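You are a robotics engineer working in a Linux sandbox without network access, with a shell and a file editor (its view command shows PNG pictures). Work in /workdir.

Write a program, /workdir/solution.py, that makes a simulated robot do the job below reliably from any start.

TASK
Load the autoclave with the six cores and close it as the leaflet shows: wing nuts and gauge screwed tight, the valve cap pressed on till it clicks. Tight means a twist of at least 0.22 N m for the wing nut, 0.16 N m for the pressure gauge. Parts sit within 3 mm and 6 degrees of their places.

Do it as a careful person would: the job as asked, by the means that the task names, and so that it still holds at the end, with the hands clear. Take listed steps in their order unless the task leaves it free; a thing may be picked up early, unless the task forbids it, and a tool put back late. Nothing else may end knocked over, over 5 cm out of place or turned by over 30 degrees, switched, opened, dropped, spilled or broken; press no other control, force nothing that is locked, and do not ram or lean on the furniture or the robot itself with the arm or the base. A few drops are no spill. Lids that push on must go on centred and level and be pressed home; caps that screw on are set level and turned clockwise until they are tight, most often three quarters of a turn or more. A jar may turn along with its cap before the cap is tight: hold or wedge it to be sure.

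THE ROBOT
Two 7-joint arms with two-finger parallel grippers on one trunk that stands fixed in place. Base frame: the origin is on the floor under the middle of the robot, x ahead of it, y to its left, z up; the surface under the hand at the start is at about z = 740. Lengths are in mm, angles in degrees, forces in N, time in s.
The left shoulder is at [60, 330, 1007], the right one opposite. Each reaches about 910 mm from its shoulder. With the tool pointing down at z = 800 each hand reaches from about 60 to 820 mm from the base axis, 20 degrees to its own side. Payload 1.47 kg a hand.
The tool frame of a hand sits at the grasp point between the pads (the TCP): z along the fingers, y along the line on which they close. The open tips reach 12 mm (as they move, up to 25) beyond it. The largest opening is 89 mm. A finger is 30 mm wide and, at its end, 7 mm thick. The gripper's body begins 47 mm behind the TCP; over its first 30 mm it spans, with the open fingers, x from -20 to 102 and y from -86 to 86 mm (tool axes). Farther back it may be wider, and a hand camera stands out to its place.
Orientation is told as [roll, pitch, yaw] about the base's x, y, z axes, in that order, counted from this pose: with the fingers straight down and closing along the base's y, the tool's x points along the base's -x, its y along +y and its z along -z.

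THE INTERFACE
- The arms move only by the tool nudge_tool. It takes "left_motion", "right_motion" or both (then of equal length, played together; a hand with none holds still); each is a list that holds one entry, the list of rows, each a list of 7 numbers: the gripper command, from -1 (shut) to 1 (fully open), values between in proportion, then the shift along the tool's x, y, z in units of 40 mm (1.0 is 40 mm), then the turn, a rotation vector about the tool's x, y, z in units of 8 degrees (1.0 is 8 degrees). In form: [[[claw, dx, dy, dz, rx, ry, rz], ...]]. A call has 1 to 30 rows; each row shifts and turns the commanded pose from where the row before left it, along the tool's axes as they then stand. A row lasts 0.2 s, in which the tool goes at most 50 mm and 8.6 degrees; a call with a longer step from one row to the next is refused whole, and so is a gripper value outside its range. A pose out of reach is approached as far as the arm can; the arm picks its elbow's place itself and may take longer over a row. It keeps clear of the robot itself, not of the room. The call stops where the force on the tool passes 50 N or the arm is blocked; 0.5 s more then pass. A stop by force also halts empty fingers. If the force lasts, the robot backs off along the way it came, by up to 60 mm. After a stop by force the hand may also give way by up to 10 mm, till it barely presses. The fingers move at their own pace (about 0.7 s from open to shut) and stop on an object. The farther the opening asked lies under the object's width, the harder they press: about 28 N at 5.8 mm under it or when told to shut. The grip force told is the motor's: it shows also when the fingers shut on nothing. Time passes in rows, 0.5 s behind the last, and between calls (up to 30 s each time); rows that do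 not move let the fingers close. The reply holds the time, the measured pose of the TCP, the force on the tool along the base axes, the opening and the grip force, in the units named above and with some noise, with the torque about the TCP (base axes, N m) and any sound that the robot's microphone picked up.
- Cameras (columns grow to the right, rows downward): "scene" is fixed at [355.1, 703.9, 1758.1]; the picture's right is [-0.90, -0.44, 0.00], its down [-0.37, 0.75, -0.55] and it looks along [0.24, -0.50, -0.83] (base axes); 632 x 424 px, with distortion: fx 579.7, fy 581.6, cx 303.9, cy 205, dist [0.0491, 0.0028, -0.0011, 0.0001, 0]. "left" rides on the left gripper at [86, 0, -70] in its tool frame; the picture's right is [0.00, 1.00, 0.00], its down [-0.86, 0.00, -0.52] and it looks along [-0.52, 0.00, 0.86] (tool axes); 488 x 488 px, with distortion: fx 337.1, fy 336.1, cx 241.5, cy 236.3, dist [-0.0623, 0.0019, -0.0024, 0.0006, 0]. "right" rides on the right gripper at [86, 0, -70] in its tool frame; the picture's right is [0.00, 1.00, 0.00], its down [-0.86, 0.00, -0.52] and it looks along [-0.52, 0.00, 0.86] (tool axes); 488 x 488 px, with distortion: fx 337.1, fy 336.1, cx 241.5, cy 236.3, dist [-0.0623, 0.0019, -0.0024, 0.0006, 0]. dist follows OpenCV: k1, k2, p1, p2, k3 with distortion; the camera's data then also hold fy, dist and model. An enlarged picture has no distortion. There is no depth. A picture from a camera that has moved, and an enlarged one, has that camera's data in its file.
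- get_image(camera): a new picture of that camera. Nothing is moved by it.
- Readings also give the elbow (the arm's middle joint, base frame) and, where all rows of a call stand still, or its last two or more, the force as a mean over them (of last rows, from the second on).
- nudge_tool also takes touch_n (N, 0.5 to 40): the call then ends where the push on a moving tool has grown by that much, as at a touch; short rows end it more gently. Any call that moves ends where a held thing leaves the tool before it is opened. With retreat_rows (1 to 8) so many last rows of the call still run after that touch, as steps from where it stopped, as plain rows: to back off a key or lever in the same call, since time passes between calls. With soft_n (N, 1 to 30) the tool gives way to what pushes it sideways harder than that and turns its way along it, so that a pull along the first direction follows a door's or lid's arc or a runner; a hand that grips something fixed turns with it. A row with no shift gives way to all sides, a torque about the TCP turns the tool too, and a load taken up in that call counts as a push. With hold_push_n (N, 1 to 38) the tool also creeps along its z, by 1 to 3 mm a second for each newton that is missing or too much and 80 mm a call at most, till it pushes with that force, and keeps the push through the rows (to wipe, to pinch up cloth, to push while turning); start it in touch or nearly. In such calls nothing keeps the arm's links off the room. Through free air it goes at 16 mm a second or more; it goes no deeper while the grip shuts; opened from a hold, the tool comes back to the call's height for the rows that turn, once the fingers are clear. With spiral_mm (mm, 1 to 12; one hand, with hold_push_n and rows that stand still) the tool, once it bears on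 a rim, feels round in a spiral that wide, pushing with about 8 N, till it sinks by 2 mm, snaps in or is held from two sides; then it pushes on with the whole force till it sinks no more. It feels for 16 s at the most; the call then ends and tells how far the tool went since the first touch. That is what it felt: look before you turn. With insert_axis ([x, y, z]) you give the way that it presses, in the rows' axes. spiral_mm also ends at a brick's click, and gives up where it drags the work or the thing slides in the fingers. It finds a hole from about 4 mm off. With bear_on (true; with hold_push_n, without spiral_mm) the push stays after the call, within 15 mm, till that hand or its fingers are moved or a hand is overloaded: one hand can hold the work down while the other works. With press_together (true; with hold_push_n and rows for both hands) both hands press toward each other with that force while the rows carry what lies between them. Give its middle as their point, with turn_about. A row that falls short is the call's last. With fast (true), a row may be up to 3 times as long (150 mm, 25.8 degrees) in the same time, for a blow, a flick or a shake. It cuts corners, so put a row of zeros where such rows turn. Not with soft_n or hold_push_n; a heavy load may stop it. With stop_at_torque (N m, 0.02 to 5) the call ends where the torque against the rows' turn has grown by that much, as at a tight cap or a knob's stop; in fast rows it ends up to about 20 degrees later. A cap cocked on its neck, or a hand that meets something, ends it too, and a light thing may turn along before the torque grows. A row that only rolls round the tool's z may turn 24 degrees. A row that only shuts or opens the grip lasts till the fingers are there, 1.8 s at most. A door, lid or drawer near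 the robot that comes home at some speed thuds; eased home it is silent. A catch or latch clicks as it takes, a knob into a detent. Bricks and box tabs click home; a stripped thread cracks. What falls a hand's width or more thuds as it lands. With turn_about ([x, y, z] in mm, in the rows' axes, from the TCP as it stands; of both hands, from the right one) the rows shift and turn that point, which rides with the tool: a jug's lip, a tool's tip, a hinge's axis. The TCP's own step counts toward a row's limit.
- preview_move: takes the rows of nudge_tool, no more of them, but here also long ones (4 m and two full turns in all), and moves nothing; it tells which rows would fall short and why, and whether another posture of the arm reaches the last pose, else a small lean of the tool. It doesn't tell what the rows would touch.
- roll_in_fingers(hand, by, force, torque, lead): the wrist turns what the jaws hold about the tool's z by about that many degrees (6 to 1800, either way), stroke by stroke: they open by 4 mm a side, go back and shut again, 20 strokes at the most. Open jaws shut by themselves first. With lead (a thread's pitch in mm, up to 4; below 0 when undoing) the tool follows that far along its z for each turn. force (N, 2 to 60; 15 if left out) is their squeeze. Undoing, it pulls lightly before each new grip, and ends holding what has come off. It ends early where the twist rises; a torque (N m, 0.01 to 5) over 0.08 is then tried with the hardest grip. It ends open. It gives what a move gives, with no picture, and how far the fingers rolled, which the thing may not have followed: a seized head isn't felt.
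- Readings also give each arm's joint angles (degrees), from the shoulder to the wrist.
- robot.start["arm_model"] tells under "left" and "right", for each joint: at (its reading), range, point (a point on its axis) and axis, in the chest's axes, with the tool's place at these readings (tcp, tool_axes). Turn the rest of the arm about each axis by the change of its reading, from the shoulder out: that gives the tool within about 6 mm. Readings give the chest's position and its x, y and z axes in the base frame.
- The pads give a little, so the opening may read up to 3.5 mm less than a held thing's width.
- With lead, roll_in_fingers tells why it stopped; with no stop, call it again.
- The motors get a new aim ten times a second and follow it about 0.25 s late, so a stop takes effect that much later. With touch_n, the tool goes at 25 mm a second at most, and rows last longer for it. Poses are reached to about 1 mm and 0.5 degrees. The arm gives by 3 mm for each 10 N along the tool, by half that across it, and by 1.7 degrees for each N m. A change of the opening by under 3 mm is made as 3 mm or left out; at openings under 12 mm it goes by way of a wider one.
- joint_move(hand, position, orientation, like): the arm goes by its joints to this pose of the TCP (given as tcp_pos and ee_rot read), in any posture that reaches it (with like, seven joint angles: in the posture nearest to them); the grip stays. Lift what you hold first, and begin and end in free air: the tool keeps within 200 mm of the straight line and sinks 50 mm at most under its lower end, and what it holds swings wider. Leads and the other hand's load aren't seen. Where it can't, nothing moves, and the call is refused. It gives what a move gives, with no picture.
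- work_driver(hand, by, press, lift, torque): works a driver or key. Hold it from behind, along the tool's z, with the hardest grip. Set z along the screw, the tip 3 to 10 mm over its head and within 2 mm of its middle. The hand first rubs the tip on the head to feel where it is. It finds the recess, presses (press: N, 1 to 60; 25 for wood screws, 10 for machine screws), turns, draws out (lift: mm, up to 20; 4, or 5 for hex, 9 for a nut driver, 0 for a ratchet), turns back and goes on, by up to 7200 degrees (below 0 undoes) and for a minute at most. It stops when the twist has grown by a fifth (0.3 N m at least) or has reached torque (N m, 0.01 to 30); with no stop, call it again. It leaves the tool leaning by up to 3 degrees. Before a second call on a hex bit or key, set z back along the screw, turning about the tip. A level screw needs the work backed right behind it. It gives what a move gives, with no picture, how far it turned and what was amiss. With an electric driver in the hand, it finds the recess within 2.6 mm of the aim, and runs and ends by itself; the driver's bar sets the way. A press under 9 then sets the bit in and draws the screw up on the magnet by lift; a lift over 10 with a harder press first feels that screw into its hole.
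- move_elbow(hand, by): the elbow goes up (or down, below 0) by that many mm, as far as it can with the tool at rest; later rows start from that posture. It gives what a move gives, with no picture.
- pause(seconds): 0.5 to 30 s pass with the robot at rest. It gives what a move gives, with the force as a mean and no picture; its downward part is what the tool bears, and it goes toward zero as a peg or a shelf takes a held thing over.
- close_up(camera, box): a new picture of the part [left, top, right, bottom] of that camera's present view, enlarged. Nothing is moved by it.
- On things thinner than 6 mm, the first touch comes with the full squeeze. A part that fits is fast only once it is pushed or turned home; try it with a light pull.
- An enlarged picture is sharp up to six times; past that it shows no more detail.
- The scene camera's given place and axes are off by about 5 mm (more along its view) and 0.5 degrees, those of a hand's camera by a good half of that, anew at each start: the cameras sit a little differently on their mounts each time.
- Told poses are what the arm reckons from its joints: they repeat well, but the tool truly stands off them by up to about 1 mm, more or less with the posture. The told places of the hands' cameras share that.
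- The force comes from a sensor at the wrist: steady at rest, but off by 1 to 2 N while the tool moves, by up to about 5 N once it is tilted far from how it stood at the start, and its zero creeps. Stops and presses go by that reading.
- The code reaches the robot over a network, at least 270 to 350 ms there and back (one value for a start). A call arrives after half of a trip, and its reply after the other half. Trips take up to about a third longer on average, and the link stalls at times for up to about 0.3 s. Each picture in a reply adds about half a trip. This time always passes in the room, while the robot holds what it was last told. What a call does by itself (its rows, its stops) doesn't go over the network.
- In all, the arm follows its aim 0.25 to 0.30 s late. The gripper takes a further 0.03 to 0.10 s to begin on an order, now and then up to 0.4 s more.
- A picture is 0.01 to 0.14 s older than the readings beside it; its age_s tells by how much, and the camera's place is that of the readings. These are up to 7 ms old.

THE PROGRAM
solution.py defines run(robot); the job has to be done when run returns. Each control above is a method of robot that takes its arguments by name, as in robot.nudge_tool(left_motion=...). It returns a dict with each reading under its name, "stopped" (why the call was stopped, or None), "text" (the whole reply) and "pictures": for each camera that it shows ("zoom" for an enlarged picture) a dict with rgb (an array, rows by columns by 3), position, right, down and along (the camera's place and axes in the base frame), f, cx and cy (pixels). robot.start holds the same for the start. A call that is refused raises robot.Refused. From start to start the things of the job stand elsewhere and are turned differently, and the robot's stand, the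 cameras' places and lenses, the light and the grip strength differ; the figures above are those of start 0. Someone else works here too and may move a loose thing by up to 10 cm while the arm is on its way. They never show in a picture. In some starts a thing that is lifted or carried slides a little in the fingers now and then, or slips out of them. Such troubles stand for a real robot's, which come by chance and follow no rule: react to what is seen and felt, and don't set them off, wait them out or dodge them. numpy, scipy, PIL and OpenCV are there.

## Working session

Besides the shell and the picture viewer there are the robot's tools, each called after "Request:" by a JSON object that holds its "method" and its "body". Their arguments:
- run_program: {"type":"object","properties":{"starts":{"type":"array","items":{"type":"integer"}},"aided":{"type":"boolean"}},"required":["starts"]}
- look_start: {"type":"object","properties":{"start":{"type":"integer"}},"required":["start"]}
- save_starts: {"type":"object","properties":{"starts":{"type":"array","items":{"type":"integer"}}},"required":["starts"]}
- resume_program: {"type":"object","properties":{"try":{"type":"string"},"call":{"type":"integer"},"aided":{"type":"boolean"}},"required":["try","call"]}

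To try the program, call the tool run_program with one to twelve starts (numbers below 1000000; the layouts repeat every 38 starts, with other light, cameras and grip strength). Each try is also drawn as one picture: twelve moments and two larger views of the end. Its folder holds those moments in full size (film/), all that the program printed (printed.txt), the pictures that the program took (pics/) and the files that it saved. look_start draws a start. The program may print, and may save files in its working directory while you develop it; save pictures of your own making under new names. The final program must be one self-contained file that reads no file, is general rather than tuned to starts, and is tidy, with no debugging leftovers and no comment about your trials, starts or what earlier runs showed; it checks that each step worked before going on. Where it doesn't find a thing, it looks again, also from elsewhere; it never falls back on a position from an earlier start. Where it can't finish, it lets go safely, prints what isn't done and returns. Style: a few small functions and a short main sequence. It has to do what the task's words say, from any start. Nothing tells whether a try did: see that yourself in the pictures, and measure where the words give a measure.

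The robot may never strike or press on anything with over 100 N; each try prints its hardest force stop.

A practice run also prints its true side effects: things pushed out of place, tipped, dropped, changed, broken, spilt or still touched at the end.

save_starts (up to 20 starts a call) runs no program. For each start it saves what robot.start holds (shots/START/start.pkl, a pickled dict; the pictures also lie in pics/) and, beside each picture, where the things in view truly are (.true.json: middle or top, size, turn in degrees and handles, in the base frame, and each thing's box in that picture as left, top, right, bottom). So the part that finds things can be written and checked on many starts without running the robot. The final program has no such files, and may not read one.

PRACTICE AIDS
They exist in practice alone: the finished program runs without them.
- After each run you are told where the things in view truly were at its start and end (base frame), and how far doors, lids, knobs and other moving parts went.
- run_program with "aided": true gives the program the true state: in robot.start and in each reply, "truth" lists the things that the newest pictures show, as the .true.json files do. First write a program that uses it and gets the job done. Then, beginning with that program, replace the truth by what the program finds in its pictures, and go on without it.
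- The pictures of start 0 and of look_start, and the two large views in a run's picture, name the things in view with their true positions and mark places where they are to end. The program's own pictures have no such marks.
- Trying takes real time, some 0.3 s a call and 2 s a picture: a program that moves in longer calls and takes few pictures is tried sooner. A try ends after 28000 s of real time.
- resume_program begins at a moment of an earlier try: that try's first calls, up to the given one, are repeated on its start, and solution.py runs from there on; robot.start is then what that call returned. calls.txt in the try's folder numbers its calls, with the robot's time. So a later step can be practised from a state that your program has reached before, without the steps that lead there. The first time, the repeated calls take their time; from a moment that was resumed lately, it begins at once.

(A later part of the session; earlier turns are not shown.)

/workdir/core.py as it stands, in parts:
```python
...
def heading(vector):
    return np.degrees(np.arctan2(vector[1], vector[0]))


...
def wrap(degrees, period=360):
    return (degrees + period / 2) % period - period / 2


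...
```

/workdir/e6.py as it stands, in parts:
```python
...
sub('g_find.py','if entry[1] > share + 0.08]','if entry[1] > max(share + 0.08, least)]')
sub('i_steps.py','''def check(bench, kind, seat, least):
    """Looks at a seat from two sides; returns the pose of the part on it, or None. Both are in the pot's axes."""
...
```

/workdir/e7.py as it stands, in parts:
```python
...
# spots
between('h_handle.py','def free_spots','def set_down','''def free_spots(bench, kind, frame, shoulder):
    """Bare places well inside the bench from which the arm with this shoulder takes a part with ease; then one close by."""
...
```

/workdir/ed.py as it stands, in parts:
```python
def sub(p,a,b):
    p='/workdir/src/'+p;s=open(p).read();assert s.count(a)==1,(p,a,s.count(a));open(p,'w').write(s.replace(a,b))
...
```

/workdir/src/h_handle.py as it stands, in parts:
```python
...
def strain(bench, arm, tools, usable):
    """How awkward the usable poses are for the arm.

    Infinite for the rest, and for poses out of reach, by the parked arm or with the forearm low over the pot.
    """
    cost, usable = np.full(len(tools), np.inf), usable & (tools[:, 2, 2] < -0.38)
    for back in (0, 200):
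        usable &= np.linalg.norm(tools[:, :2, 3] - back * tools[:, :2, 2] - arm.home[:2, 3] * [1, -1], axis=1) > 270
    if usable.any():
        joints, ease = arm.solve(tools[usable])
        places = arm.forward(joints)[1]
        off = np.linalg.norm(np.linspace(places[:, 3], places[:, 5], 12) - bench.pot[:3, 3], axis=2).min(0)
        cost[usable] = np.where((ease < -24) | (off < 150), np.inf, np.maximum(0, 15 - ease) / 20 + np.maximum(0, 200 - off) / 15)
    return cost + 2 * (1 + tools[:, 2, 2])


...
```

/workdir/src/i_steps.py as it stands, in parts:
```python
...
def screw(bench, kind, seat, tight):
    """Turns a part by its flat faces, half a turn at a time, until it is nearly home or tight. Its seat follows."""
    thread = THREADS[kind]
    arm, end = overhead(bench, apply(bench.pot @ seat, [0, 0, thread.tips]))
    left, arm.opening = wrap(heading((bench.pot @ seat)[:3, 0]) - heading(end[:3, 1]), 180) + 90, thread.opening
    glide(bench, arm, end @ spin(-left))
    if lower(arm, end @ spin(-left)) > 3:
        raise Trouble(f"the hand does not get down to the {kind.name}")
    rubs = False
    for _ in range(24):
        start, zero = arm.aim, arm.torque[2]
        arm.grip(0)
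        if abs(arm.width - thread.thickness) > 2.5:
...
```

```bash
cd /workdir && awk '$1>=395 && $1<=470' runs/063_start122/log.txt | grep -v "    off\|firm\|  pot " | cut -c1-260
```

```text
 398 inspect wing nut [347.49 -45.69 753.12] score 0.56 [346.5 -51.7 761.9 sl180.0@60 hx150.0]
 399 ELBOW [ -1.3 -32.8  65.5 157.2   2.   25.4  67. ] [ 29.  -17.5  30.6 155.1 -38.1  31.8  95.9] [-0.8  -0.41 -0.67] None
 402   fit [346.0 -51.1 740.0 sl0.3@-168 hx148.2] 0.91
 402 plan wing nut left cost 0.02 of 100 direct tool [351.8 -41.7 770.0 sl180.0@0 hx58.2] in part [0.0 -11.0 30.0 sl180.0@0 hx-90.0]
 407   hover [345.4 -51.6 740.0 sl0.4@-154 hx147.5] 0.83
 411     miss [-0.39  0.18  1.04]
 413   shut left [350.9 -42.6 769.3 sl179.9@-121 hx58.6] err [-0.29 -0.32  0.38] w 37.6 F [ 0.5  -0.04 -0.08] T [-0.01  0.03 -0.01] clock: 2366.4
 417   in hand [-10.5 0.0 29.4 sl179.9@180 hx-89.6] -> [-13.2 0.9 29.4 sl179.7@-103 hx-89.6] 0.8
 420     miss [ 0.09 -0.16  4.53]
 420   set: rise -3.0 gap -0.5 part [449.2 7.1 866.3 sl0.1@29 hx55.3] goal [450.0 6.7 866.6 sl0.3@150 hx55.6] left [460.6 0.3 895.6 sl179.8@82 hx-34.3] err [0. 0. 0.] w 37.6 F [ 0.1 -0.3  0.4] T [ 0.04  0.11 -0.02] clock: 2379.7 stopped in row 13 (left hand): 
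 425 ELBOW [-14.1  17.2  59.9 105.3 -16.4  66.8  17. ] [ -3.7  13.5  47.4 105.3 -11.1  66.   13.2] [-0.36 -0.2   0.  ] None
 433     level [-47.0 46.6 26.9 sl0.4@-87 hx55.5] 0.87 loose [0.4, 0.19, 0.25, 0.21, 0.25, 0.3, 0.39, 0.27, 0.3, 0.22, 0.33, 0.27, 0.84, 0.84, 0.84, 0.84, 0.83, 0.83]
 433   check wing nut [-47.0 46.6 26.9 sl0.4@-87 hx55.5] seat [-46.7 46.7 26.5 sl0.0@0 hx0.0] 0.87
 434 ELBOW [-30.2 -18.6  64.1 122.9  23.6  50.1 -17.4] [-21.4 -14.3  57.1 123.3  17.2  48.5 -12.8] [ 0.36  0.15 -0.13] None
 439     miss [ 0.3   0.4  -0.36]
 440   stroke 0 z 26.50 left [451.2 6.5 906.6 sl179.8@172 hx-125.0] err [ 1.2  -0.2  -0.06] w 4.4 F [ 2.09 -1.12 -0.3 ] T [-0.02  0.01 -0.04] clock: 2417.9
 440   screwed wing nut False [-47.0 46.6 26.5 sl0.0@0 hx55.5] to go 2160
 442 ELBOW [-15.9  18.   60.5 112.  -17.9  60.3 -72.5] [ -6.3  14.2  49.3 112.2 -12.3  59.2 -76.5] [ 0.6  -0.   -0.16] None
 447     miss [-0.73  0.18 -0.3 ]
 448 TROUBLE the jaws have missed the wing nut
 459     level [46.4 46.7 19.0 sl0.1@20 hx32.7] 0.9 loose [0.28, 0.31, 0.3, 0.26, 0.3, 0.29, 0.42, 0.25, 0.32, 0.41, 0.36, 0.34, 0.9, 0.9, 0.89, 0.89, 0.89, 0.89]
 459   check wing nut [46.4 46.7 19.0 sl0.1@20 hx32.7] seat [46.4 47.2 19.2 sl0.0@0 hx-47.5] 0.9
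 463     miss [-0.24  0.06 -0.06]
 465     crept 121 [-0.01 -0.06  0.01] 4.4
 466     crept 96 [0.03 0.06 0.01] 4.4
 467     crept 71 [-0.02 -0.13  0.01] 4.4
 468     crept 46 [0.07 0.   0.03] 4.4
 469     crept 21 [ 0.05 -0.08  0.05] 4.4
 470     crept -4 [ 0.03 -0.02  0.06] 4.4
 470   stroke 150 z 19.00 left [544.9 7.4 898.4 sl179.3@-11 hx-117.4] err [ 1.66  0.36 -0.36] w 4.4 F [ 6.8 -0.4 -0.1] T [ 0.03 -0.02  0.06] clock: 2499.0
```

```bash
cd /workdir && python3 - <<'E'
from ed import *
sub('i_steps.py','''    left, arm.opening = wrap(heading((bench.pot @ seat)[:3, 0]) - heading(end[:3, 1]), 180) + 90, thread.opening''','''    left, arm.opening = wrap(heading((bench.pot @ seat)[:3, 0]) - heading(end[:3, 1]) - 10, 180) + 100, thread.opening''')
sub('h_handle.py','''        cost[usable] = np.where((ease < -24) | (off < 150), np.inf, np.maximum(0, 15 - ease) / 20 + np.maximum(0, 200 - off) / 15)
''','''        barred = (ease < -24) | (off < 150) | (np.linalg.norm(places[:, 5] - arm.shoulder * [1, -1, 1], axis=1) < 265)
        cost[usable] = np.where(barred, np.inf, np.maximum(0, 15 - ease) / 20 + np.maximum(0, 200 - off) / 15)
''')
E
./mk.sh y9; cat src/d_fit.py src/e_parts.py
```

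```text
# ---------------------------------------------------------------- shapes, and fitting them to pictures

def circle(radius, z, at=(0, 0), count=48):
    return polar(radius, np.arange(count) * 360 / count, z) + [at[0], at[1], 0]


def lathe(*profile, at=(0, 0), count=48):
    return np.vstack([circle(radius, z, at, count) for radius, z in profile])


def block(xs, ys, zs):
    return np.array(list(product(xs, ys, zs)), float)


class Shape:
    """Convex solids, given by their corners, and closed lines that show on them."""

    def __init__(self, solids, rims=()):
        self.solids, self.rims = list(solids), list(rims)
        self.faces = [np.unique(ConvexHull(solid).equations.round(4), axis=0) for solid in self.solids]
        self.corners = np.vstack(self.solids)
        self.middle = (self.corners.min(0) + self.corners.max(0)) / 2
        self.radius = np.linalg.norm(self.corners - self.middle, axis=1).max()

    def hides(self, eye, points, margin):
        hidden = np.zeros(len(points), bool)
        for faces in self.faces:
            near = faces[:, :3] @ eye + faces[:, 3] - margin
            far = points @ faces[:, :3].T + faces[:, 3] - margin
            cut = near / np.where(np.abs(near - far) < 1e-9, 1e-9, near - far)
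            enters = np.where((near > 0) & (far <= 0), cut, 0).max(1)
            leaves = np.where((near <= 0) & (far > 0), cut, 1).min(1)
            hidden |= ~((near > 0) & (far > 0)).any(1) & (enters < leaves)
        return hidden

    def outline(self, view, frame):
        """Visible edge points in the shape's own axes, and the edges' normals in the picture."""
        loops = [solid[cv2.convexHull(view.project(apply(frame, solid)).astype(np.float32), returnPoints=False)[:, 0]]
                 for solid in self.solids] + self.rims
        points, normals = [], []
        for loop in loops:
            loop = np.vstack([loop, loop[:1]])
            steps = np.diff(view.project(apply(frame, loop)), axis=0)
            lengths = np.linalg.norm(steps, axis=1) + 1e-9
            run = np.append(0, np.cumsum(lengths))
            marks = np.arange(2, run[-1], max(4, run[-1] / 250))
            index = np.searchsorted(run, marks) - 1
            points.append(loop[index] + np.diff(loop, axis=0)[index] * ((marks - run[index]) / lengths[index])[:, None])
            normals.append(steps[index, ::-1] * [1, -1] / lengths[index, None])
        points, normals = np.vstack(points), np.vstack(normals)
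        placed = apply(frame, points)
        pixels = view.project(placed)
        shown = ((pixels > 3) & (pixels < np.array(view.rgb.shape[1::-1]) - 4)).all(1)
        for shape, where, margin in [(self, frame, -0.15)] + [(*blocker, 0.8) for blocker in view.blockers]:
            back = inverse(where)
            shown &= ~shape.hides(apply(back, view.camera[:3, 3]), apply(back, placed), margin)
        return points[shown], normals[shown]


def nearest_edges(image, pixels, normals, reach):
    """Offset along each normal of the best edge within reach, and whether there is one."""
    offsets = np.arange(-np.ceil(reach) - 1, np.ceil(reach) + 1.1, 0.5)
    grid = (pixels[:, None] + offsets[:, None] * normals[:, None]).astype(np.float32)
    profile = cv2.remap(image, grid[..., 0], grid[..., 1], cv2.INTER_LINEAR, borderMode=cv2.BORDER_REPLICATE)
    slope = np.linalg.norm(np.atleast_3d(profile[:, 2:] - profile[:, :-2]), axis=2)
    before, here, after = slope[:, :-2], slope[:, 1:-1], slope[:, 2:]
    peaks = here * (here > before) * (here >= after) * (here > 2.5) * np.exp(-(offsets[2:-2] / reach) ** 2)
    best = np.arange(len(pixels)), peaks.argmax(1)
    bend = np.minimum(before[best] - 2 * here[best] + after[best], -1e-6)
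    return offsets[2:-2][best[1]] + 0.25 * (before[best] - after[best]) / bend, peaks[best] > 0


def nudged(frame, change, centre=np.zeros(3), axes=np.eye(3)):
    """The frame shifted, and turned about one of its points, along the given axes."""
    point = apply(frame, centre)
    return pose(point + axes @ change[:3], turn(axes @ change[3:6])) @ pose(-point) @ frame


def fit(views, shape, frame, spread, reach=3.0, axes=np.eye(3), arm=None):
    """Moves the shape onto the edges in the views; with an arm, that hand's camera mount is fitted too.

    Spread is how far the pose may be off (x, y, z and turns about them), reach how far edges are sought, in mm.
    Returns the pose and the share of the outline that lies on edges.
    """
    spread = np.array(list(spread) + [3, 3, 3, 0.3, 0.3, 0.3] * (arm is not None), float)
    change, share = np.zeros(len(spread)), 0.0

    def place(values):
        if arm:
            arm.mount = pose(values[6:9], turn(values[9:]))
        return nudged(frame, values, shape.middle, axes)

    for scope in np.geomspace(reach, 0.3, 9):
        where, found, total = place(change), [], 0
        for view in views:
            points, normals = shape.outline(view, where)
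            total += len(points)
            if len(points):
                scale = view.scale(apply(where, shape.middle))
                pixels = view.project(apply(where, points))
                offset, seen = nearest_edges(view.rgb, pixels, normals, max(2, scope * scale))
                goal = (pixels * normals).sum(1) + offset
                found.append((view, points[seen], normals[seen], goal[seen], max(0.7, 0.12 * scale, scope * scale / 3)))
        if total < 20:
            return frame, 0.0

        def misses(values):
            where = place(values)
            return np.concatenate([((view.project(apply(where, points)) * normals).sum(1) - goal) / width
                                   for view, points, normals, goal, width in found])

        miss = misses(change)
        slopes = np.column_stack([(misses(change + step) - miss) / 0.01 for step in 0.01 * np.eye(len(change))])
        for _ in range(3):
            weighted = slopes.T * (0.25 / (1 + miss ** 2))
            step = np.linalg.solve(weighted @ slopes + np.diag(spread ** -2), -weighted @ miss - change / spread ** 2)
            change, miss = change + step, miss + slopes @ step
        share = np.sum(np.abs(miss) < 1.5) / total
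    return place(change), share


def match(view, kind, point, reach):
    """Resting poses of a kind within reach of the point, each with how well it suits the colours, the best first."""
    cell, size = 1 + (reach > 150 or kind.shape.radius > 50), kind.shape.radius
    half, eye = int((1.2 * size + 12) / cell), view.camera[:3, 3]
    span, middle = half + reach // cell, np.append(point[:2], TABLE + kind.level)
    seen = {colour: view.plan(colour, middle - [span * cell, span * cell, 0], (2 * span + 1,) * 2, cell)
            for colour in set(kind.colours)}
    found = []
    for rest in kind.rests[::3 if reach > 150 and len(kind.rests) > 12 else 1]:
        frame = pose(np.append(point[:2] - apply(rest, kind.shape.middle)[:2], TABLE)) @ rest
        layers = sorted(zip([apply(frame, solid) for solid in kind.shape.solids], kind.colours), key=lambda layer: layer[0][:, 2].max())
        stencil = np.full((2 * half + 1,) * 2, BARE, np.uint8)
        for corners, colour in layers + [(apply(frame, hole), BARE) for hole in kind.holes]:
            fill(stencil, (eye + (corners - eye) * (middle[2] - eye[2]) / (corners[:, 2:] - eye[2]) - middle) / cell + half, colour)
        score = weights = 0
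        for colour, image in seen.items():
            inside = (stencil == colour).astype(np.float32)
            if inside.sum() * cell ** 2 > 40:
                band = cv2.dilate(inside, disc(6 / cell)) - inside
                weight = inside.sum() ** 0.5
                score = score + weight * cv2.matchTemplate(image, inside / inside.sum() - band / band.sum(), cv2.TM_CCORR)
                weights += weight
        score /= weights
        for peak in np.argwhere((score > 0.3) & (score == cv2.dilate(score, disc(14 / cell)))):
            found.append((score[tuple(peak)], pose([*(peak * cell - reach // cell * cell), 0]) @ frame))
    return sorted(found, key=lambda entry: -entry[0])


def trace(views, kind, spots):
    """Resting poses of a kind on these spots, those first whose outline meets the most edges. Colours play no part."""
    found, shifts = [], spots - spots.mean(0)
    for rest in kind.rests:
        frame, shares = pose(spots.mean(0) - apply(rest, kind.shape.middle) * [1, 1, 0]) @ rest, 0
        for view in views:
            points, normals = kind.shape.outline(view, frame)
            seen = [nearest_edges(view.rgb, view.project(point + shifts), np.tile(normal, (len(spots), 1)), 1.5 * view.scale(point))[1]
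                    for point, normal in zip(apply(frame, points), normals)]
            shares = shares + np.mean(seen, axis=0)
        found += [(shares[index], pose(shifts[index]) @ frame) for index in np.argsort(-shares)[:6]]
    return [frame for _, frame in sorted(found, key=lambda entry: -entry[0])]


# ---------------------------------------------------------------- the parts; each stands on z = 0 as it is to be fitted

STUDS = [polar(66, 45 + 90 * k) for k in range(4)]
RINGS = [polar(28.1, 120 * k) for k in range(3)]
VALVE, FLOOR = polar(36, 0), pose(-80 * UP)
WING = [(6.5, 2.2), (12, 2.8), (18.9, 12), (18.9, 18.8), (17.3, 21.5), (12, 21.9), (10.4, 20.3), (6.5, 12)]
ROUND = range(0, 360, 15)


def fingers(width):
    half, tip = width / 2, tip_reach(width)
    solids = [block((-15, 15), (half, half + 7), (tip - 41, tip)),
              block((-8.5, 8.5), (half, half + 13.5), (tip - 41, tip - 9.5)),
              np.vstack([block((-14, 14), (half, half + 24), [tip - 41]), block((-14, 14), (0, half + 52), [tip - 70])])]
    return Shape(solids + [solid * [1, -1, 1] for solid in solids])


def ring_lines(z, places=RINGS):
    return [circle(radius, z + rise, at) for at in places for radius, rise in ((15, 3.2), (15.8, 3.9), (16.6, 3.9), (17.4, 3.2))]


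def standing(period=1, step=15):
    return [spin(yaw) for yaw in range(0, period, step)]


def lying(height, period=360, step=15, tip=(90, 0, 0)):
    return [spin(yaw) @ pose([0, 0, height], turn(tip)) for yaw in range(0, period, step)]


class Grip:
    """Ways to hold a part such that the jaws close on a line of it, as tool poses in the part's axes.

    The least share of the line has to be between the pads. A shallow grip is taken with the finger tips on the bench,
    and serves only to set the part down another way.
    """

    def __init__(self, line, width, yaws, tilts, shifts, depths, axes=np.eye(3), least=0.35, shallow=False):
        self.line, self.width, self.least, self.shallow = np.linspace(*np.array(line, float), 25), width, least, shallow
        self.tools = np.array([pose(self.line[12], axes @ pointing(yaw, tilt)) @ pose([shift, 0, depth - tip_reach(width)])
                               for yaw, tilt, shift, depth in product(yaws, tilts, shifts, depths)])

    def bite(self, tools):
        """The share of the line that lies well between the pads."""
        local = (self.line - tools[:, None, :3, 3]) @ tools[:, :3, :3]
        inside = (np.abs(local[..., 0]) < 13) & (local[..., 2] < tip_reach(self.width) - 1)
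        return inside.mean(1)


class Kind:
    """A sort of part: its shape and colours, how it may lie about, and how it may be held.

    The hand may have to let it go as much as drop over its seat; a touch less than slack over the seat means that it is in.
    """

    def __init__(self, name, shape, colours, level, rests, turns, grips, holes=(), drop=2.5, slack=3):
        self.name, self.shape, self.colours, self.level, self.rests = name, shape, colours, level, rests
        self.turns, self.round = np.array([spin(yaw) for yaw in turns]), turns is ROUND
        self.grips, self.holes, self.drop, self.slack = grips, holes, drop, slack


def axis(top, bottom, at=(0, 0)):
    return [(*at, top), (*at, bottom)]


POT = Shape([lathe((78, -12), (78, -0.5), (77.5, 0), count=96)]
            + [lathe((3.8, 0), (3.8, 32.2), (2.9, 33.4), at=at, count=16) for at in STUDS],
            [circle(77.75, -0.2, count=96), circle(48.2, 3, count=96)] + [circle(2.9, 33.4, at, 16) for at in STUDS])
WALL = Shape([np.vstack([polar(radius, [15 * k, 15 * k + 15], z) for radius in radii for z in (-100, top)])
              for k in range(24) for radii, top in (((48.4, 51), 3), ((51, 78), 0))] + POT.solids[1:])
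FOOT = Shape([block((-85, 85), (-85, 85), (-100, -84)), block((-10, 16), (-110, 110), (-100, -91)),
              block((85, 500), (-59, -43), (-100, -82)), lathe((49, -100), (49, -80))])

RING = Shape([lathe((17.4, 0), (17.4, 3.2))], ring_lines(0, [(0, 0)]))

FLANGE = Kind("pot", Shape(POT.solids[:1]), [GREY], 100, [pose([0, 0, 100])], [0], [])
LEANS = (-20, -10, 0, 10, 20, 30)
ASKEW = tuple(side * tilt for side in (-1, 1) for tilt in (32, 45, 55, 70, 90, 110, 125, 140))
CARRIER = Kind("carrier", Shape([lathe((46.6, 0), (46.6, 4), count=72), lathe((7, 4), (7, 33.6), (6.5, 34.1), count=24),
                                 lathe((4, 34), (4, 76.6), (2.5, 78.1), count=16)], ring_lines(4) + [circle(2.5, 78.1, count=16)]),
               [GREY] * 3, 4, standing(120), (0, 120, 240), [Grip(axis(76, 50), 8, range(0, 120, 15), LEANS, [0], [10])],
               slack=9)
SHELF = Kind("shelf", Shape([lathe((46.6, 0), (46.6, 3), count=72), lathe((7.5, 3), (7.5, 27.2), (7, 28), count=24)],
                            ring_lines(3) + [circle(4.7, 28, count=24)]),
             [BRASS] * 2, 3, standing(120), (0, 120, 240), [Grip(axis(28, 12), 15, range(0, 120, 15), LEANS, [0], [6])],
             slack=9)
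CORE = Kind("core", Shape([lathe((13, 0), (14.1, 1.1), (14.1, 22.9), (13, 24))], [circle(13.05, 24), circle(14.1, 22.9)]),
            [GREY], 14, standing() + lying(14, 180, 18), ROUND,
            [Grip(axis(23.5, 11), 28, [0], (-16, -10, 0, 10, 16, 25), (-11, -6, 0, 6, 11), (0.5, 8)),
             Grip(axis(23.5, 16.5), 28, [0], (-10, -5, 0, 5, 10), (-11.5, -6, 6, 11.5), [0.5]),
             Grip(axis(23, 1), 28, [0], ASKEW, [0], [6]),
             Grip([(0, 13, 12), (0, -13, 12)], 24, (0, 180), (-20, 0, 20), (-11, 0, 11), [0], turn([90, 0, 0]), least=0.27)], drop=15.5, slack=1.8)
CORE.turns = np.vstack([CORE.turns, pose(24 * UP, turn([180, 0, 0])) @ CORE.turns])
SEAL = Kind("seal", Shape([lathe((58, 0), (59, 1), (59, 7), (58, 8), count=96)], [circle(52.3, 8, count=96)]),
            [RED], 5, standing(), ROUND, [Grip(axis(8, 0, (0, 54.3)), 9, (0, 180), (-8, 0, 8), [0], [2.5]),
                                          Grip(axis(8, 0, (0, 54.3)), 9, (0, 180), (25, 40, 55), [11], [4], shallow=True)],
            holes=[circle(52, 5)], drop=6, slack=6)
LID = Kind("lid", Shape([lathe((60.4, 0), (60.4, 6), count=96), lathe((11, 6), (11, 32), count=24),
                         lathe((5, 32), (5, 39), (3.8, 41), count=16), lathe((7, 6), (7, 11), at=VALVE, count=16),
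                         lathe((3, 11), (3, 26), at=VALVE, count=12)]
                        + [lathe((11.5, 0), (11.5, 6), at=at, count=24) for at in STUDS],
                        [circle(4.8, 6, at, 24) for at in STUDS]),
           [GREY] * 3 + [BRASS] * 2 + [GREY] * 4, 6, standing(360, 10), [0], [Grip(axis(32, 12), 22, ROUND, LEANS, [0], [7])], slack=8)
WASHER = Kind("washer", Shape([lathe((9.9, 0), (10.6, 0.7), (10.6, 4.3), (9.9, 5))],
                              [circle(4.45, 4.3, count=24), circle(5.15, 5, count=24), circle(9.9, 5), circle(10.6, 4.3)]),
              [GREY], 18, [pose([0, 0, 15]), np.eye(4)], ROUND, [Grip(axis(5, -4), 21, [0], (-10, 0, 10, 20), (-6, 0, 6), [5])],
              holes=[circle(4.3, 5)], drop=12, slack=12)
NUT = Kind("wing nut", Shape([lathe((7.4, 0), (8, 0.6), (8, 11.4), (7.4, 12), count=32)]
                             + [np.array([(side * x, y, z) for x, z in WING for y in (-2, 2)]) for side in (-1, 1)]),
           [BRASS] * 3, 9, lying(8) + standing(180) + lying(12.7, tip=(120, 0, 0)) + lying(21.9, 180, tip=(180, 0, 0)), (0, 180),
           [Grip(axis(18.8, 12), 37.8, [90], (-15, 0, 15, -153, 153) + ASKEW, (-11, -7, 0, 7, 11), (4, 9)),
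            Grip([(-12, 0, 11), (12, 0, 11)], 22, (0, 180), range(-30, 31, 10), [0], [6], turn([90, 0, 0]), least=0.9)]
           + [Grip(axis(18.8, 12), 37.5, (90, 270), tilts, (-shift, shift), [6], turn([0, 0, roll]) @ turn([90, 0, 0]),
                   least=0.8, shallow=True) for roll in (-8.5, 8.5) for tilts, shift in (((-6, 0, 6), 4), ([0], 9))],
           holes=[circle(4, 12)], drop=1.5, slack=3.5)
GAUGE = Kind("gauge", Shape([lathe((10, 0), (10.5, 0.5), (10.5, 12.5), (5, 15), count=32), lathe((4.5, 15), (4.5, 22), count=16),
                             apply(pose([0, 0, 46], turn([90, 0, 0])), lathe((23.5, -11), (25, -9.5), (25, 9.5), (23.5, 11)))]),
             [BRASS, BRASS, GREY], 16, lying(11) + lying(10, tip=(0, 71, 0)) + standing(180), (0, 180),
             [Grip([(0, -9.5, 46), (0, 9.5, 46)], 50, [90], (-20, 0, 20) + ASKEW, (-6, 0, 6), [10], turn([0, roll, 0]))
              for roll in (0, -18, 18, -36, 36)]
             + [Grip(axis(52, 40), 22, [0], (-71, -50, -35, 35, 50, 71), [0], [12], least=0.9)], drop=0.5, slack=2.3)
CAP = Kind("valve cap", Shape([lathe((11, 0), (11, 14)), lathe((11, 14), (11, 24), (9, 26))], [circle(9, 26)]),
           [GREY, RED], 20, standing() + lying(11, 360, 30) + lying(26, 360, 120, (180, 0, 0)), ROUND,
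           [Grip(axis(24, 8), 22, [0], (-30, -20, -10, 0, 10, 20, 30, 45), (-7, 0, 7), (0, 5)), Grip(axis(24, 2), 22, [0], ASKEW, [0], [6])],
           slack=4)
ANY_TURN = np.array(standing(360, 7))
KINDS = [CARRIER, SHELF, CORE, SEAL, LID, WASHER, NUT, GAUGE, CAP]  #D
```

```bash
cd /workdir && cat src/g_find.py; cat src/y9.py
```

```text
# ---------------------------------------------------------------- looking

def middle(kind, frame):
    return apply(frame, kind.shape.middle)


def choose_view(bench, arm, point, distance, wrists, tilt, leans=(0, 12, -12, 25, -25, 38)):
    """The first viewpoint, by lean and wrist angle, that the arm reaches and from which nothing hides the point."""
    frames = np.array([viewpoint(arm, point, distance + extra, wrist, tilt, lean)
                       for extra in (0, 50) for lean in leans for wrist in wrists])
    merit = np.minimum(arm.solve(frames)[1], 3) - 0.01 * np.arange(len(frames))
    if bench.pot is not None:
        merit += np.minimum(0, gaps(bench.relief(14, SKY), frames, hand_points(89)) - 12) / 3
        eyes, around = (frames @ CAMERA)[:, :3, 3], circle(12, 4, count=12) + point
        for shape, frame in bench.things():
            merit -= [20 * shape.hides(apply(inverse(frame), eye), apply(inverse(frame), around), 0).mean() for eye in eyes]
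    return frames[merit.argmax()]


def watch(bench, arm, point, distance, radius=None, wrists=(180, 130, 230, 85, 275), tilt=31, **options):
    """Takes the open hand to a viewpoint and returns the view; with the usual tilt it looks straight down."""
    arm.opening = 89
    glide(bench, arm, choose_view(bench, arm, point, distance, wrists, tilt, **options))
    arm.move(rest=1)
    return snap(arm, point, radius, bench.things())


def look_from_afar(bench, arm, frame, point=None, radius=None):
    """The view from a pose high over the bench, in a list that is empty if the arm can't go there."""
    bench.use(arm)
    if not arm.travel(frame):
        return []
    arm.grip(89)
    return [snap(arm, point, radius, bench.things())]


def survey(bench, wander=0):
    """Looks down on the whole bench anew, from places that lie up to so far off the usual ones."""
    views = []
    for arm in bench.arms:
        for x, y in ((400, 430), (640, 450), (800, 200), (600, 130), (410, 130)):
            point = np.array([x, y * arm.side, TABLE]) + polar(wander, bench.dice.uniform(0, 360))
            views += look_from_afar(bench, arm, choose_view(bench, arm, point, 380, (180, 130, 230), 31))
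    bench.forget()
    bench.views = views
    for view in views:
        bench.note(view)


def find_pot(bench):
    """Finds the pot, and fits each camera's mount by looking at it from all round."""
    for attempt in range(3):
        survey(bench, 50 * attempt)
        matches = sorted([(score, frame, view) for view in bench.views for score, frame in match(view, FLANGE, view.camera[:3, 3], 200)],
                         key=lambda entry: -entry[0])
        fits = [fit([view], POT, frame, (10, 10, 0.1, 0.1, 0.1, 5), 15) for _, frame, view in matches[:10]]
        pot, share = max(fits, key=lambda entry: entry[1], default=(None, 0))
        log("pot", share, pot is not None and desc(pot))  #D
        if share > 0.5:
            break
    else:
        raise Lost("the pot is not to be seen")
    for arm in bench.arms[::-1]:
        views = []
        for distance, wrist, tilt in ((250, 70, 19), (230, 120, 0), (220, 180, 40), (300, 180, 12), (230, 240, 0), (250, 290, 19)):
            frame = choose_view(bench, arm, pot[:3, 3], distance, [wrist], tilt)
            views += look_from_afar(bench, arm, frame, pot[:3, 3], 120)
        pot, share = fit(views, POT, pot, (5, 5, 0.01, 0.05, 0.05, 5), 8, arm=arm)
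        log("calibrated", arm.name, desc(pot), share, desc(arm.mount))  #D
    bench.pot = pot


def guesses(bench, kind, count):
    """Where the survey shows something like this kind of part, the likeliest first; then where it shows anything."""
    matches = [(score, middle(kind, frame)) for view in bench.views for score, frame in match(view, kind, view.camera[:3, 3], 290)]
    matches.sort(key=lambda entry: 0.4 * under(bench.bulky, entry[1]) - entry[0])
    taken = heights(bench.things())
    loose = cv2.morphologyEx(np.uint8((bench.ground > BOARD) & ~bench.bulky & (taken == TABLE)), cv2.MORPH_OPEN, disc(2))
    patches = [CORNER + [row, column, 0] for column, row in cv2.connectedComponentsWithStats(loose)[3][1:]]
    patches.sort(key=lambda point: np.linalg.norm(point - bench.pot[:3, 3]))
    points, known = [], [point for owner, point in bench.spent if owner in (kind, None)]
    for limit, candidates in ((count, [point for _, point in matches]), (2 * count, patches)):
        for point in candidates:
            new = all(np.linalg.norm((point - other)[:2]) > 25 + kind.shape.radius / 2 for other in known + points)
            if new and len(points) < limit and bench.within(point) and under(taken, point) < TABLE + 40:
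                points.append(point)
    return points


def best_fit(views, kind, frames, enough, least=0):
    """The best fit from these resting poses, unless a clearly better one has the part tipped or propped up."""
    def level(starts):
        return max((fit(views, kind.shape, start, (3, 3, 3, 0.3, 0.3, 12), 5) for start in starts), key=lambda entry: entry[1])

    frame, share = level(frames)
    if not kind.round:
        frame, share = level([nudged(frame, [0, 0, 0, 0, 0, by], kind.shape.middle) for by in (0, -4, 4, -8, 8)])
    if share <= enough:
        changes = [np.zeros(6), *(15 * np.eye(6)[3:5]), *(-15 * np.eye(6)[3:5]), 8 * np.eye(6)[2]]
        fits = [fit(views, kind.shape, nudged(start, change, kind.shape.middle), (3, 3, 4, 12, 12, 12), 5)
                for start in frames[:2] + [frame] for change in changes]
        log("    level", desc(frame), share, "loose", [round(float(x[1]), 2) for x in fits])  #D
        frame, share = max([(frame, share)] + [entry for entry in fits if entry[1] > max(share + 0.08, least)], key=lambda entry: entry[1])
    return valve_side(views, frame) if kind is LID else frame, share


def valve_side(views, lid):
    """The lid's pose turned by quarters to where its valve is seen; the rest of it looks the same four ways."""
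    valve = Shape(LID.shape.solids[3:5])
    log("    valve", [round(fit(views, valve, lid @ spin(by), [0.3] * 6, 1.5)[1], 2) for by in (0, 90, 180, 270)])  #D
    return max(lid @ np.array(standing(360, 90)), key=lambda frame: fit(views, valve, frame, [0.3] * 6, 1.5)[1])


def inspect(bench, kind, point):
    """Looks closely for a part round the point; returns its pose, or None."""
    def merit(entry):
        spot = middle(kind, entry[1])
        off = np.linalg.norm((spot - point)[:2])
        return entry[0] + 0.2 * (off < 22) - off / 400 - 0.3 * under(bench.bulky, spot)

    for _ in range(2):
        arm = bench.nearest(point)
        above = watch(bench, arm, np.append(point[:2], TABLE), 240)
        if bench.doubt:
            bench.renew(above, point)
        bench.note(above)
        matches = [entry for entry in match(above, kind, point, 130) if bench.within(middle(kind, entry[1]))]
        if not matches:
            log("inspect", kind.name, point, "nothing")  #D
            drawn(above, name="none_" + kind.name)  #D
            return None
        score, frame = max(matches, key=merit)
        log("inspect", kind.name, point, "score", round(score, 2), desc(frame))  #D
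        point, before = middle(kind, frame), point
        if np.linalg.norm((point - before)[:2]) < 50:
            break
    frames = [frame for rating, frame in matches if rating > score - 0.2 and np.linalg.norm(middle(kind, frame) - point) < 20]
    views = [above, watch(bench, arm, point, 170 + kind.shape.radius, kind.shape.radius + 25, (120, 240, 180, 80, 280), -4)]
    bench.note(views[1])
    frame, share = best_fit(views, kind, frames[:10], 0.8)
    log("  fit", desc(frame), round(share, 2))  #D
    drawn(views[1], (kind.shape, frame), name="look_" + kind.name)  #D
    return frame if share > max(0.45, 1.15 - score) else None


def find(bench, kind, near=None):
    """The pose of a loose part of this kind. It is sought near the given point first."""
    for attempt in range(4):
        if kind.shape.radius < SMALL and (attempt or near is not None and np.linalg.norm(bench.off_tray(near)) < 130):
            frame = fallen(bench, kind)
            if frame is not None:
                return frame
        if attempt:
            survey(bench, 40 * attempt)
        for point in [near] * (near is not None and attempt == 0) + guesses(bench, kind, 3 + attempt):
            frame = inspect(bench, kind, point)
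            if frame is not None:
                return frame
            bench.spent.append((kind, point))
    raise Lost(f"no loose {kind.name} is to be seen")


def fallen(bench, kind):
    """The pose of a small part that has fallen on the last tray or on the lid, or None.

    The rings of a tray look much like a core, so a part counts only if the tray's lines don't show through it.
    """
    shape, seat = bench.tray()
    tray, relief, views, lines = bench.pot @ seat, heights(bench.things()), [], []
    for leans in ((16, 26, 8), (-7, 0, -14)):
        view = watch(bench, bench.working, apply(tray, 20 * UP), 230, 95, leans=leans)
        view.blockers = [entry for entry in view.blockers if entry[0] is not shape]
        points, normals = shape.outline(view, tray)
        points, view.blockers = apply(tray, points), view.blockers[:1]
        lines.append((view.camera[:3, 3], points, nearest_edges(view.rgb, view.project(points), normals, 2)[1]))
        views.append(view)
    spots = block(range(-75, 76, 3), range(-75, 76, 3), [0]) + tray[:3, 3]
    spots[:, 2] = under(cv2.dilate(relief, disc(6)), spots)
    spots = spots[(spots[:, 2] > tray[2, 3] - 13) & (spots[:, 2] < tray[2, 3] + (90 if kind is CORE else 7))]
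    fits = [fit(views, kind.shape, frame, (3, 3, 3, 3, 3, 12), 3) for frame in trace(views, kind, spots)[:66]]
    for frame, share in sorted(fits, key=lambda entry: 0.15 * (slant(entry[0]) > 150) - entry[1]):
        back = inverse(frame)
        through = np.concatenate([seen[kind.shape.hides(apply(back, eye), apply(back, points), -1)] for eye, points, seen in lines])
        log("  fallen", kind.name, desc(inverse(bench.pot) @ frame), round(share, 2), through.sum(), len(through), gaps(relief, frame, kind.shape.corners)) if share >= sorted(x[1] for x in fits)[-3] else 0  #D
        least = max(0.6, through.sum() / (len(through) + 1) - 0.19) + bench.doubt / 50
        if share > least and gaps(relief, frame, kind.shape.corners) > -6:
            log("  FALLEN", kind.name, desc(inverse(bench.pot) @ frame), round(share, 2), through.sum(), len(through), 0)  #D
            drawn(views[1], (kind.shape, frame), name="fallen_" + kind.name)  #D
            return frame
    drawn(views[1], name="notfallen_" + kind.name)  #D
    return None


def refit_pot(bench, arm, *blockers):
    """Sees where exactly the pot stands, as reckoned from the arm's present posture."""
    view = snap(arm, bench.pot[:3, 3], 100, list(blockers) + bench.things()[2:])
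    pot, share = fit([view], POT, bench.pot, (1, 1, 0.3, 0.05, 0.05, 0.3), 2.5)
    log("  pot", desc(pot), round(share, 2))  #D
    if share > 0.35:
        bench.pot = pot


whole=run
def run(robot):
    whole(Counted(robot))
```

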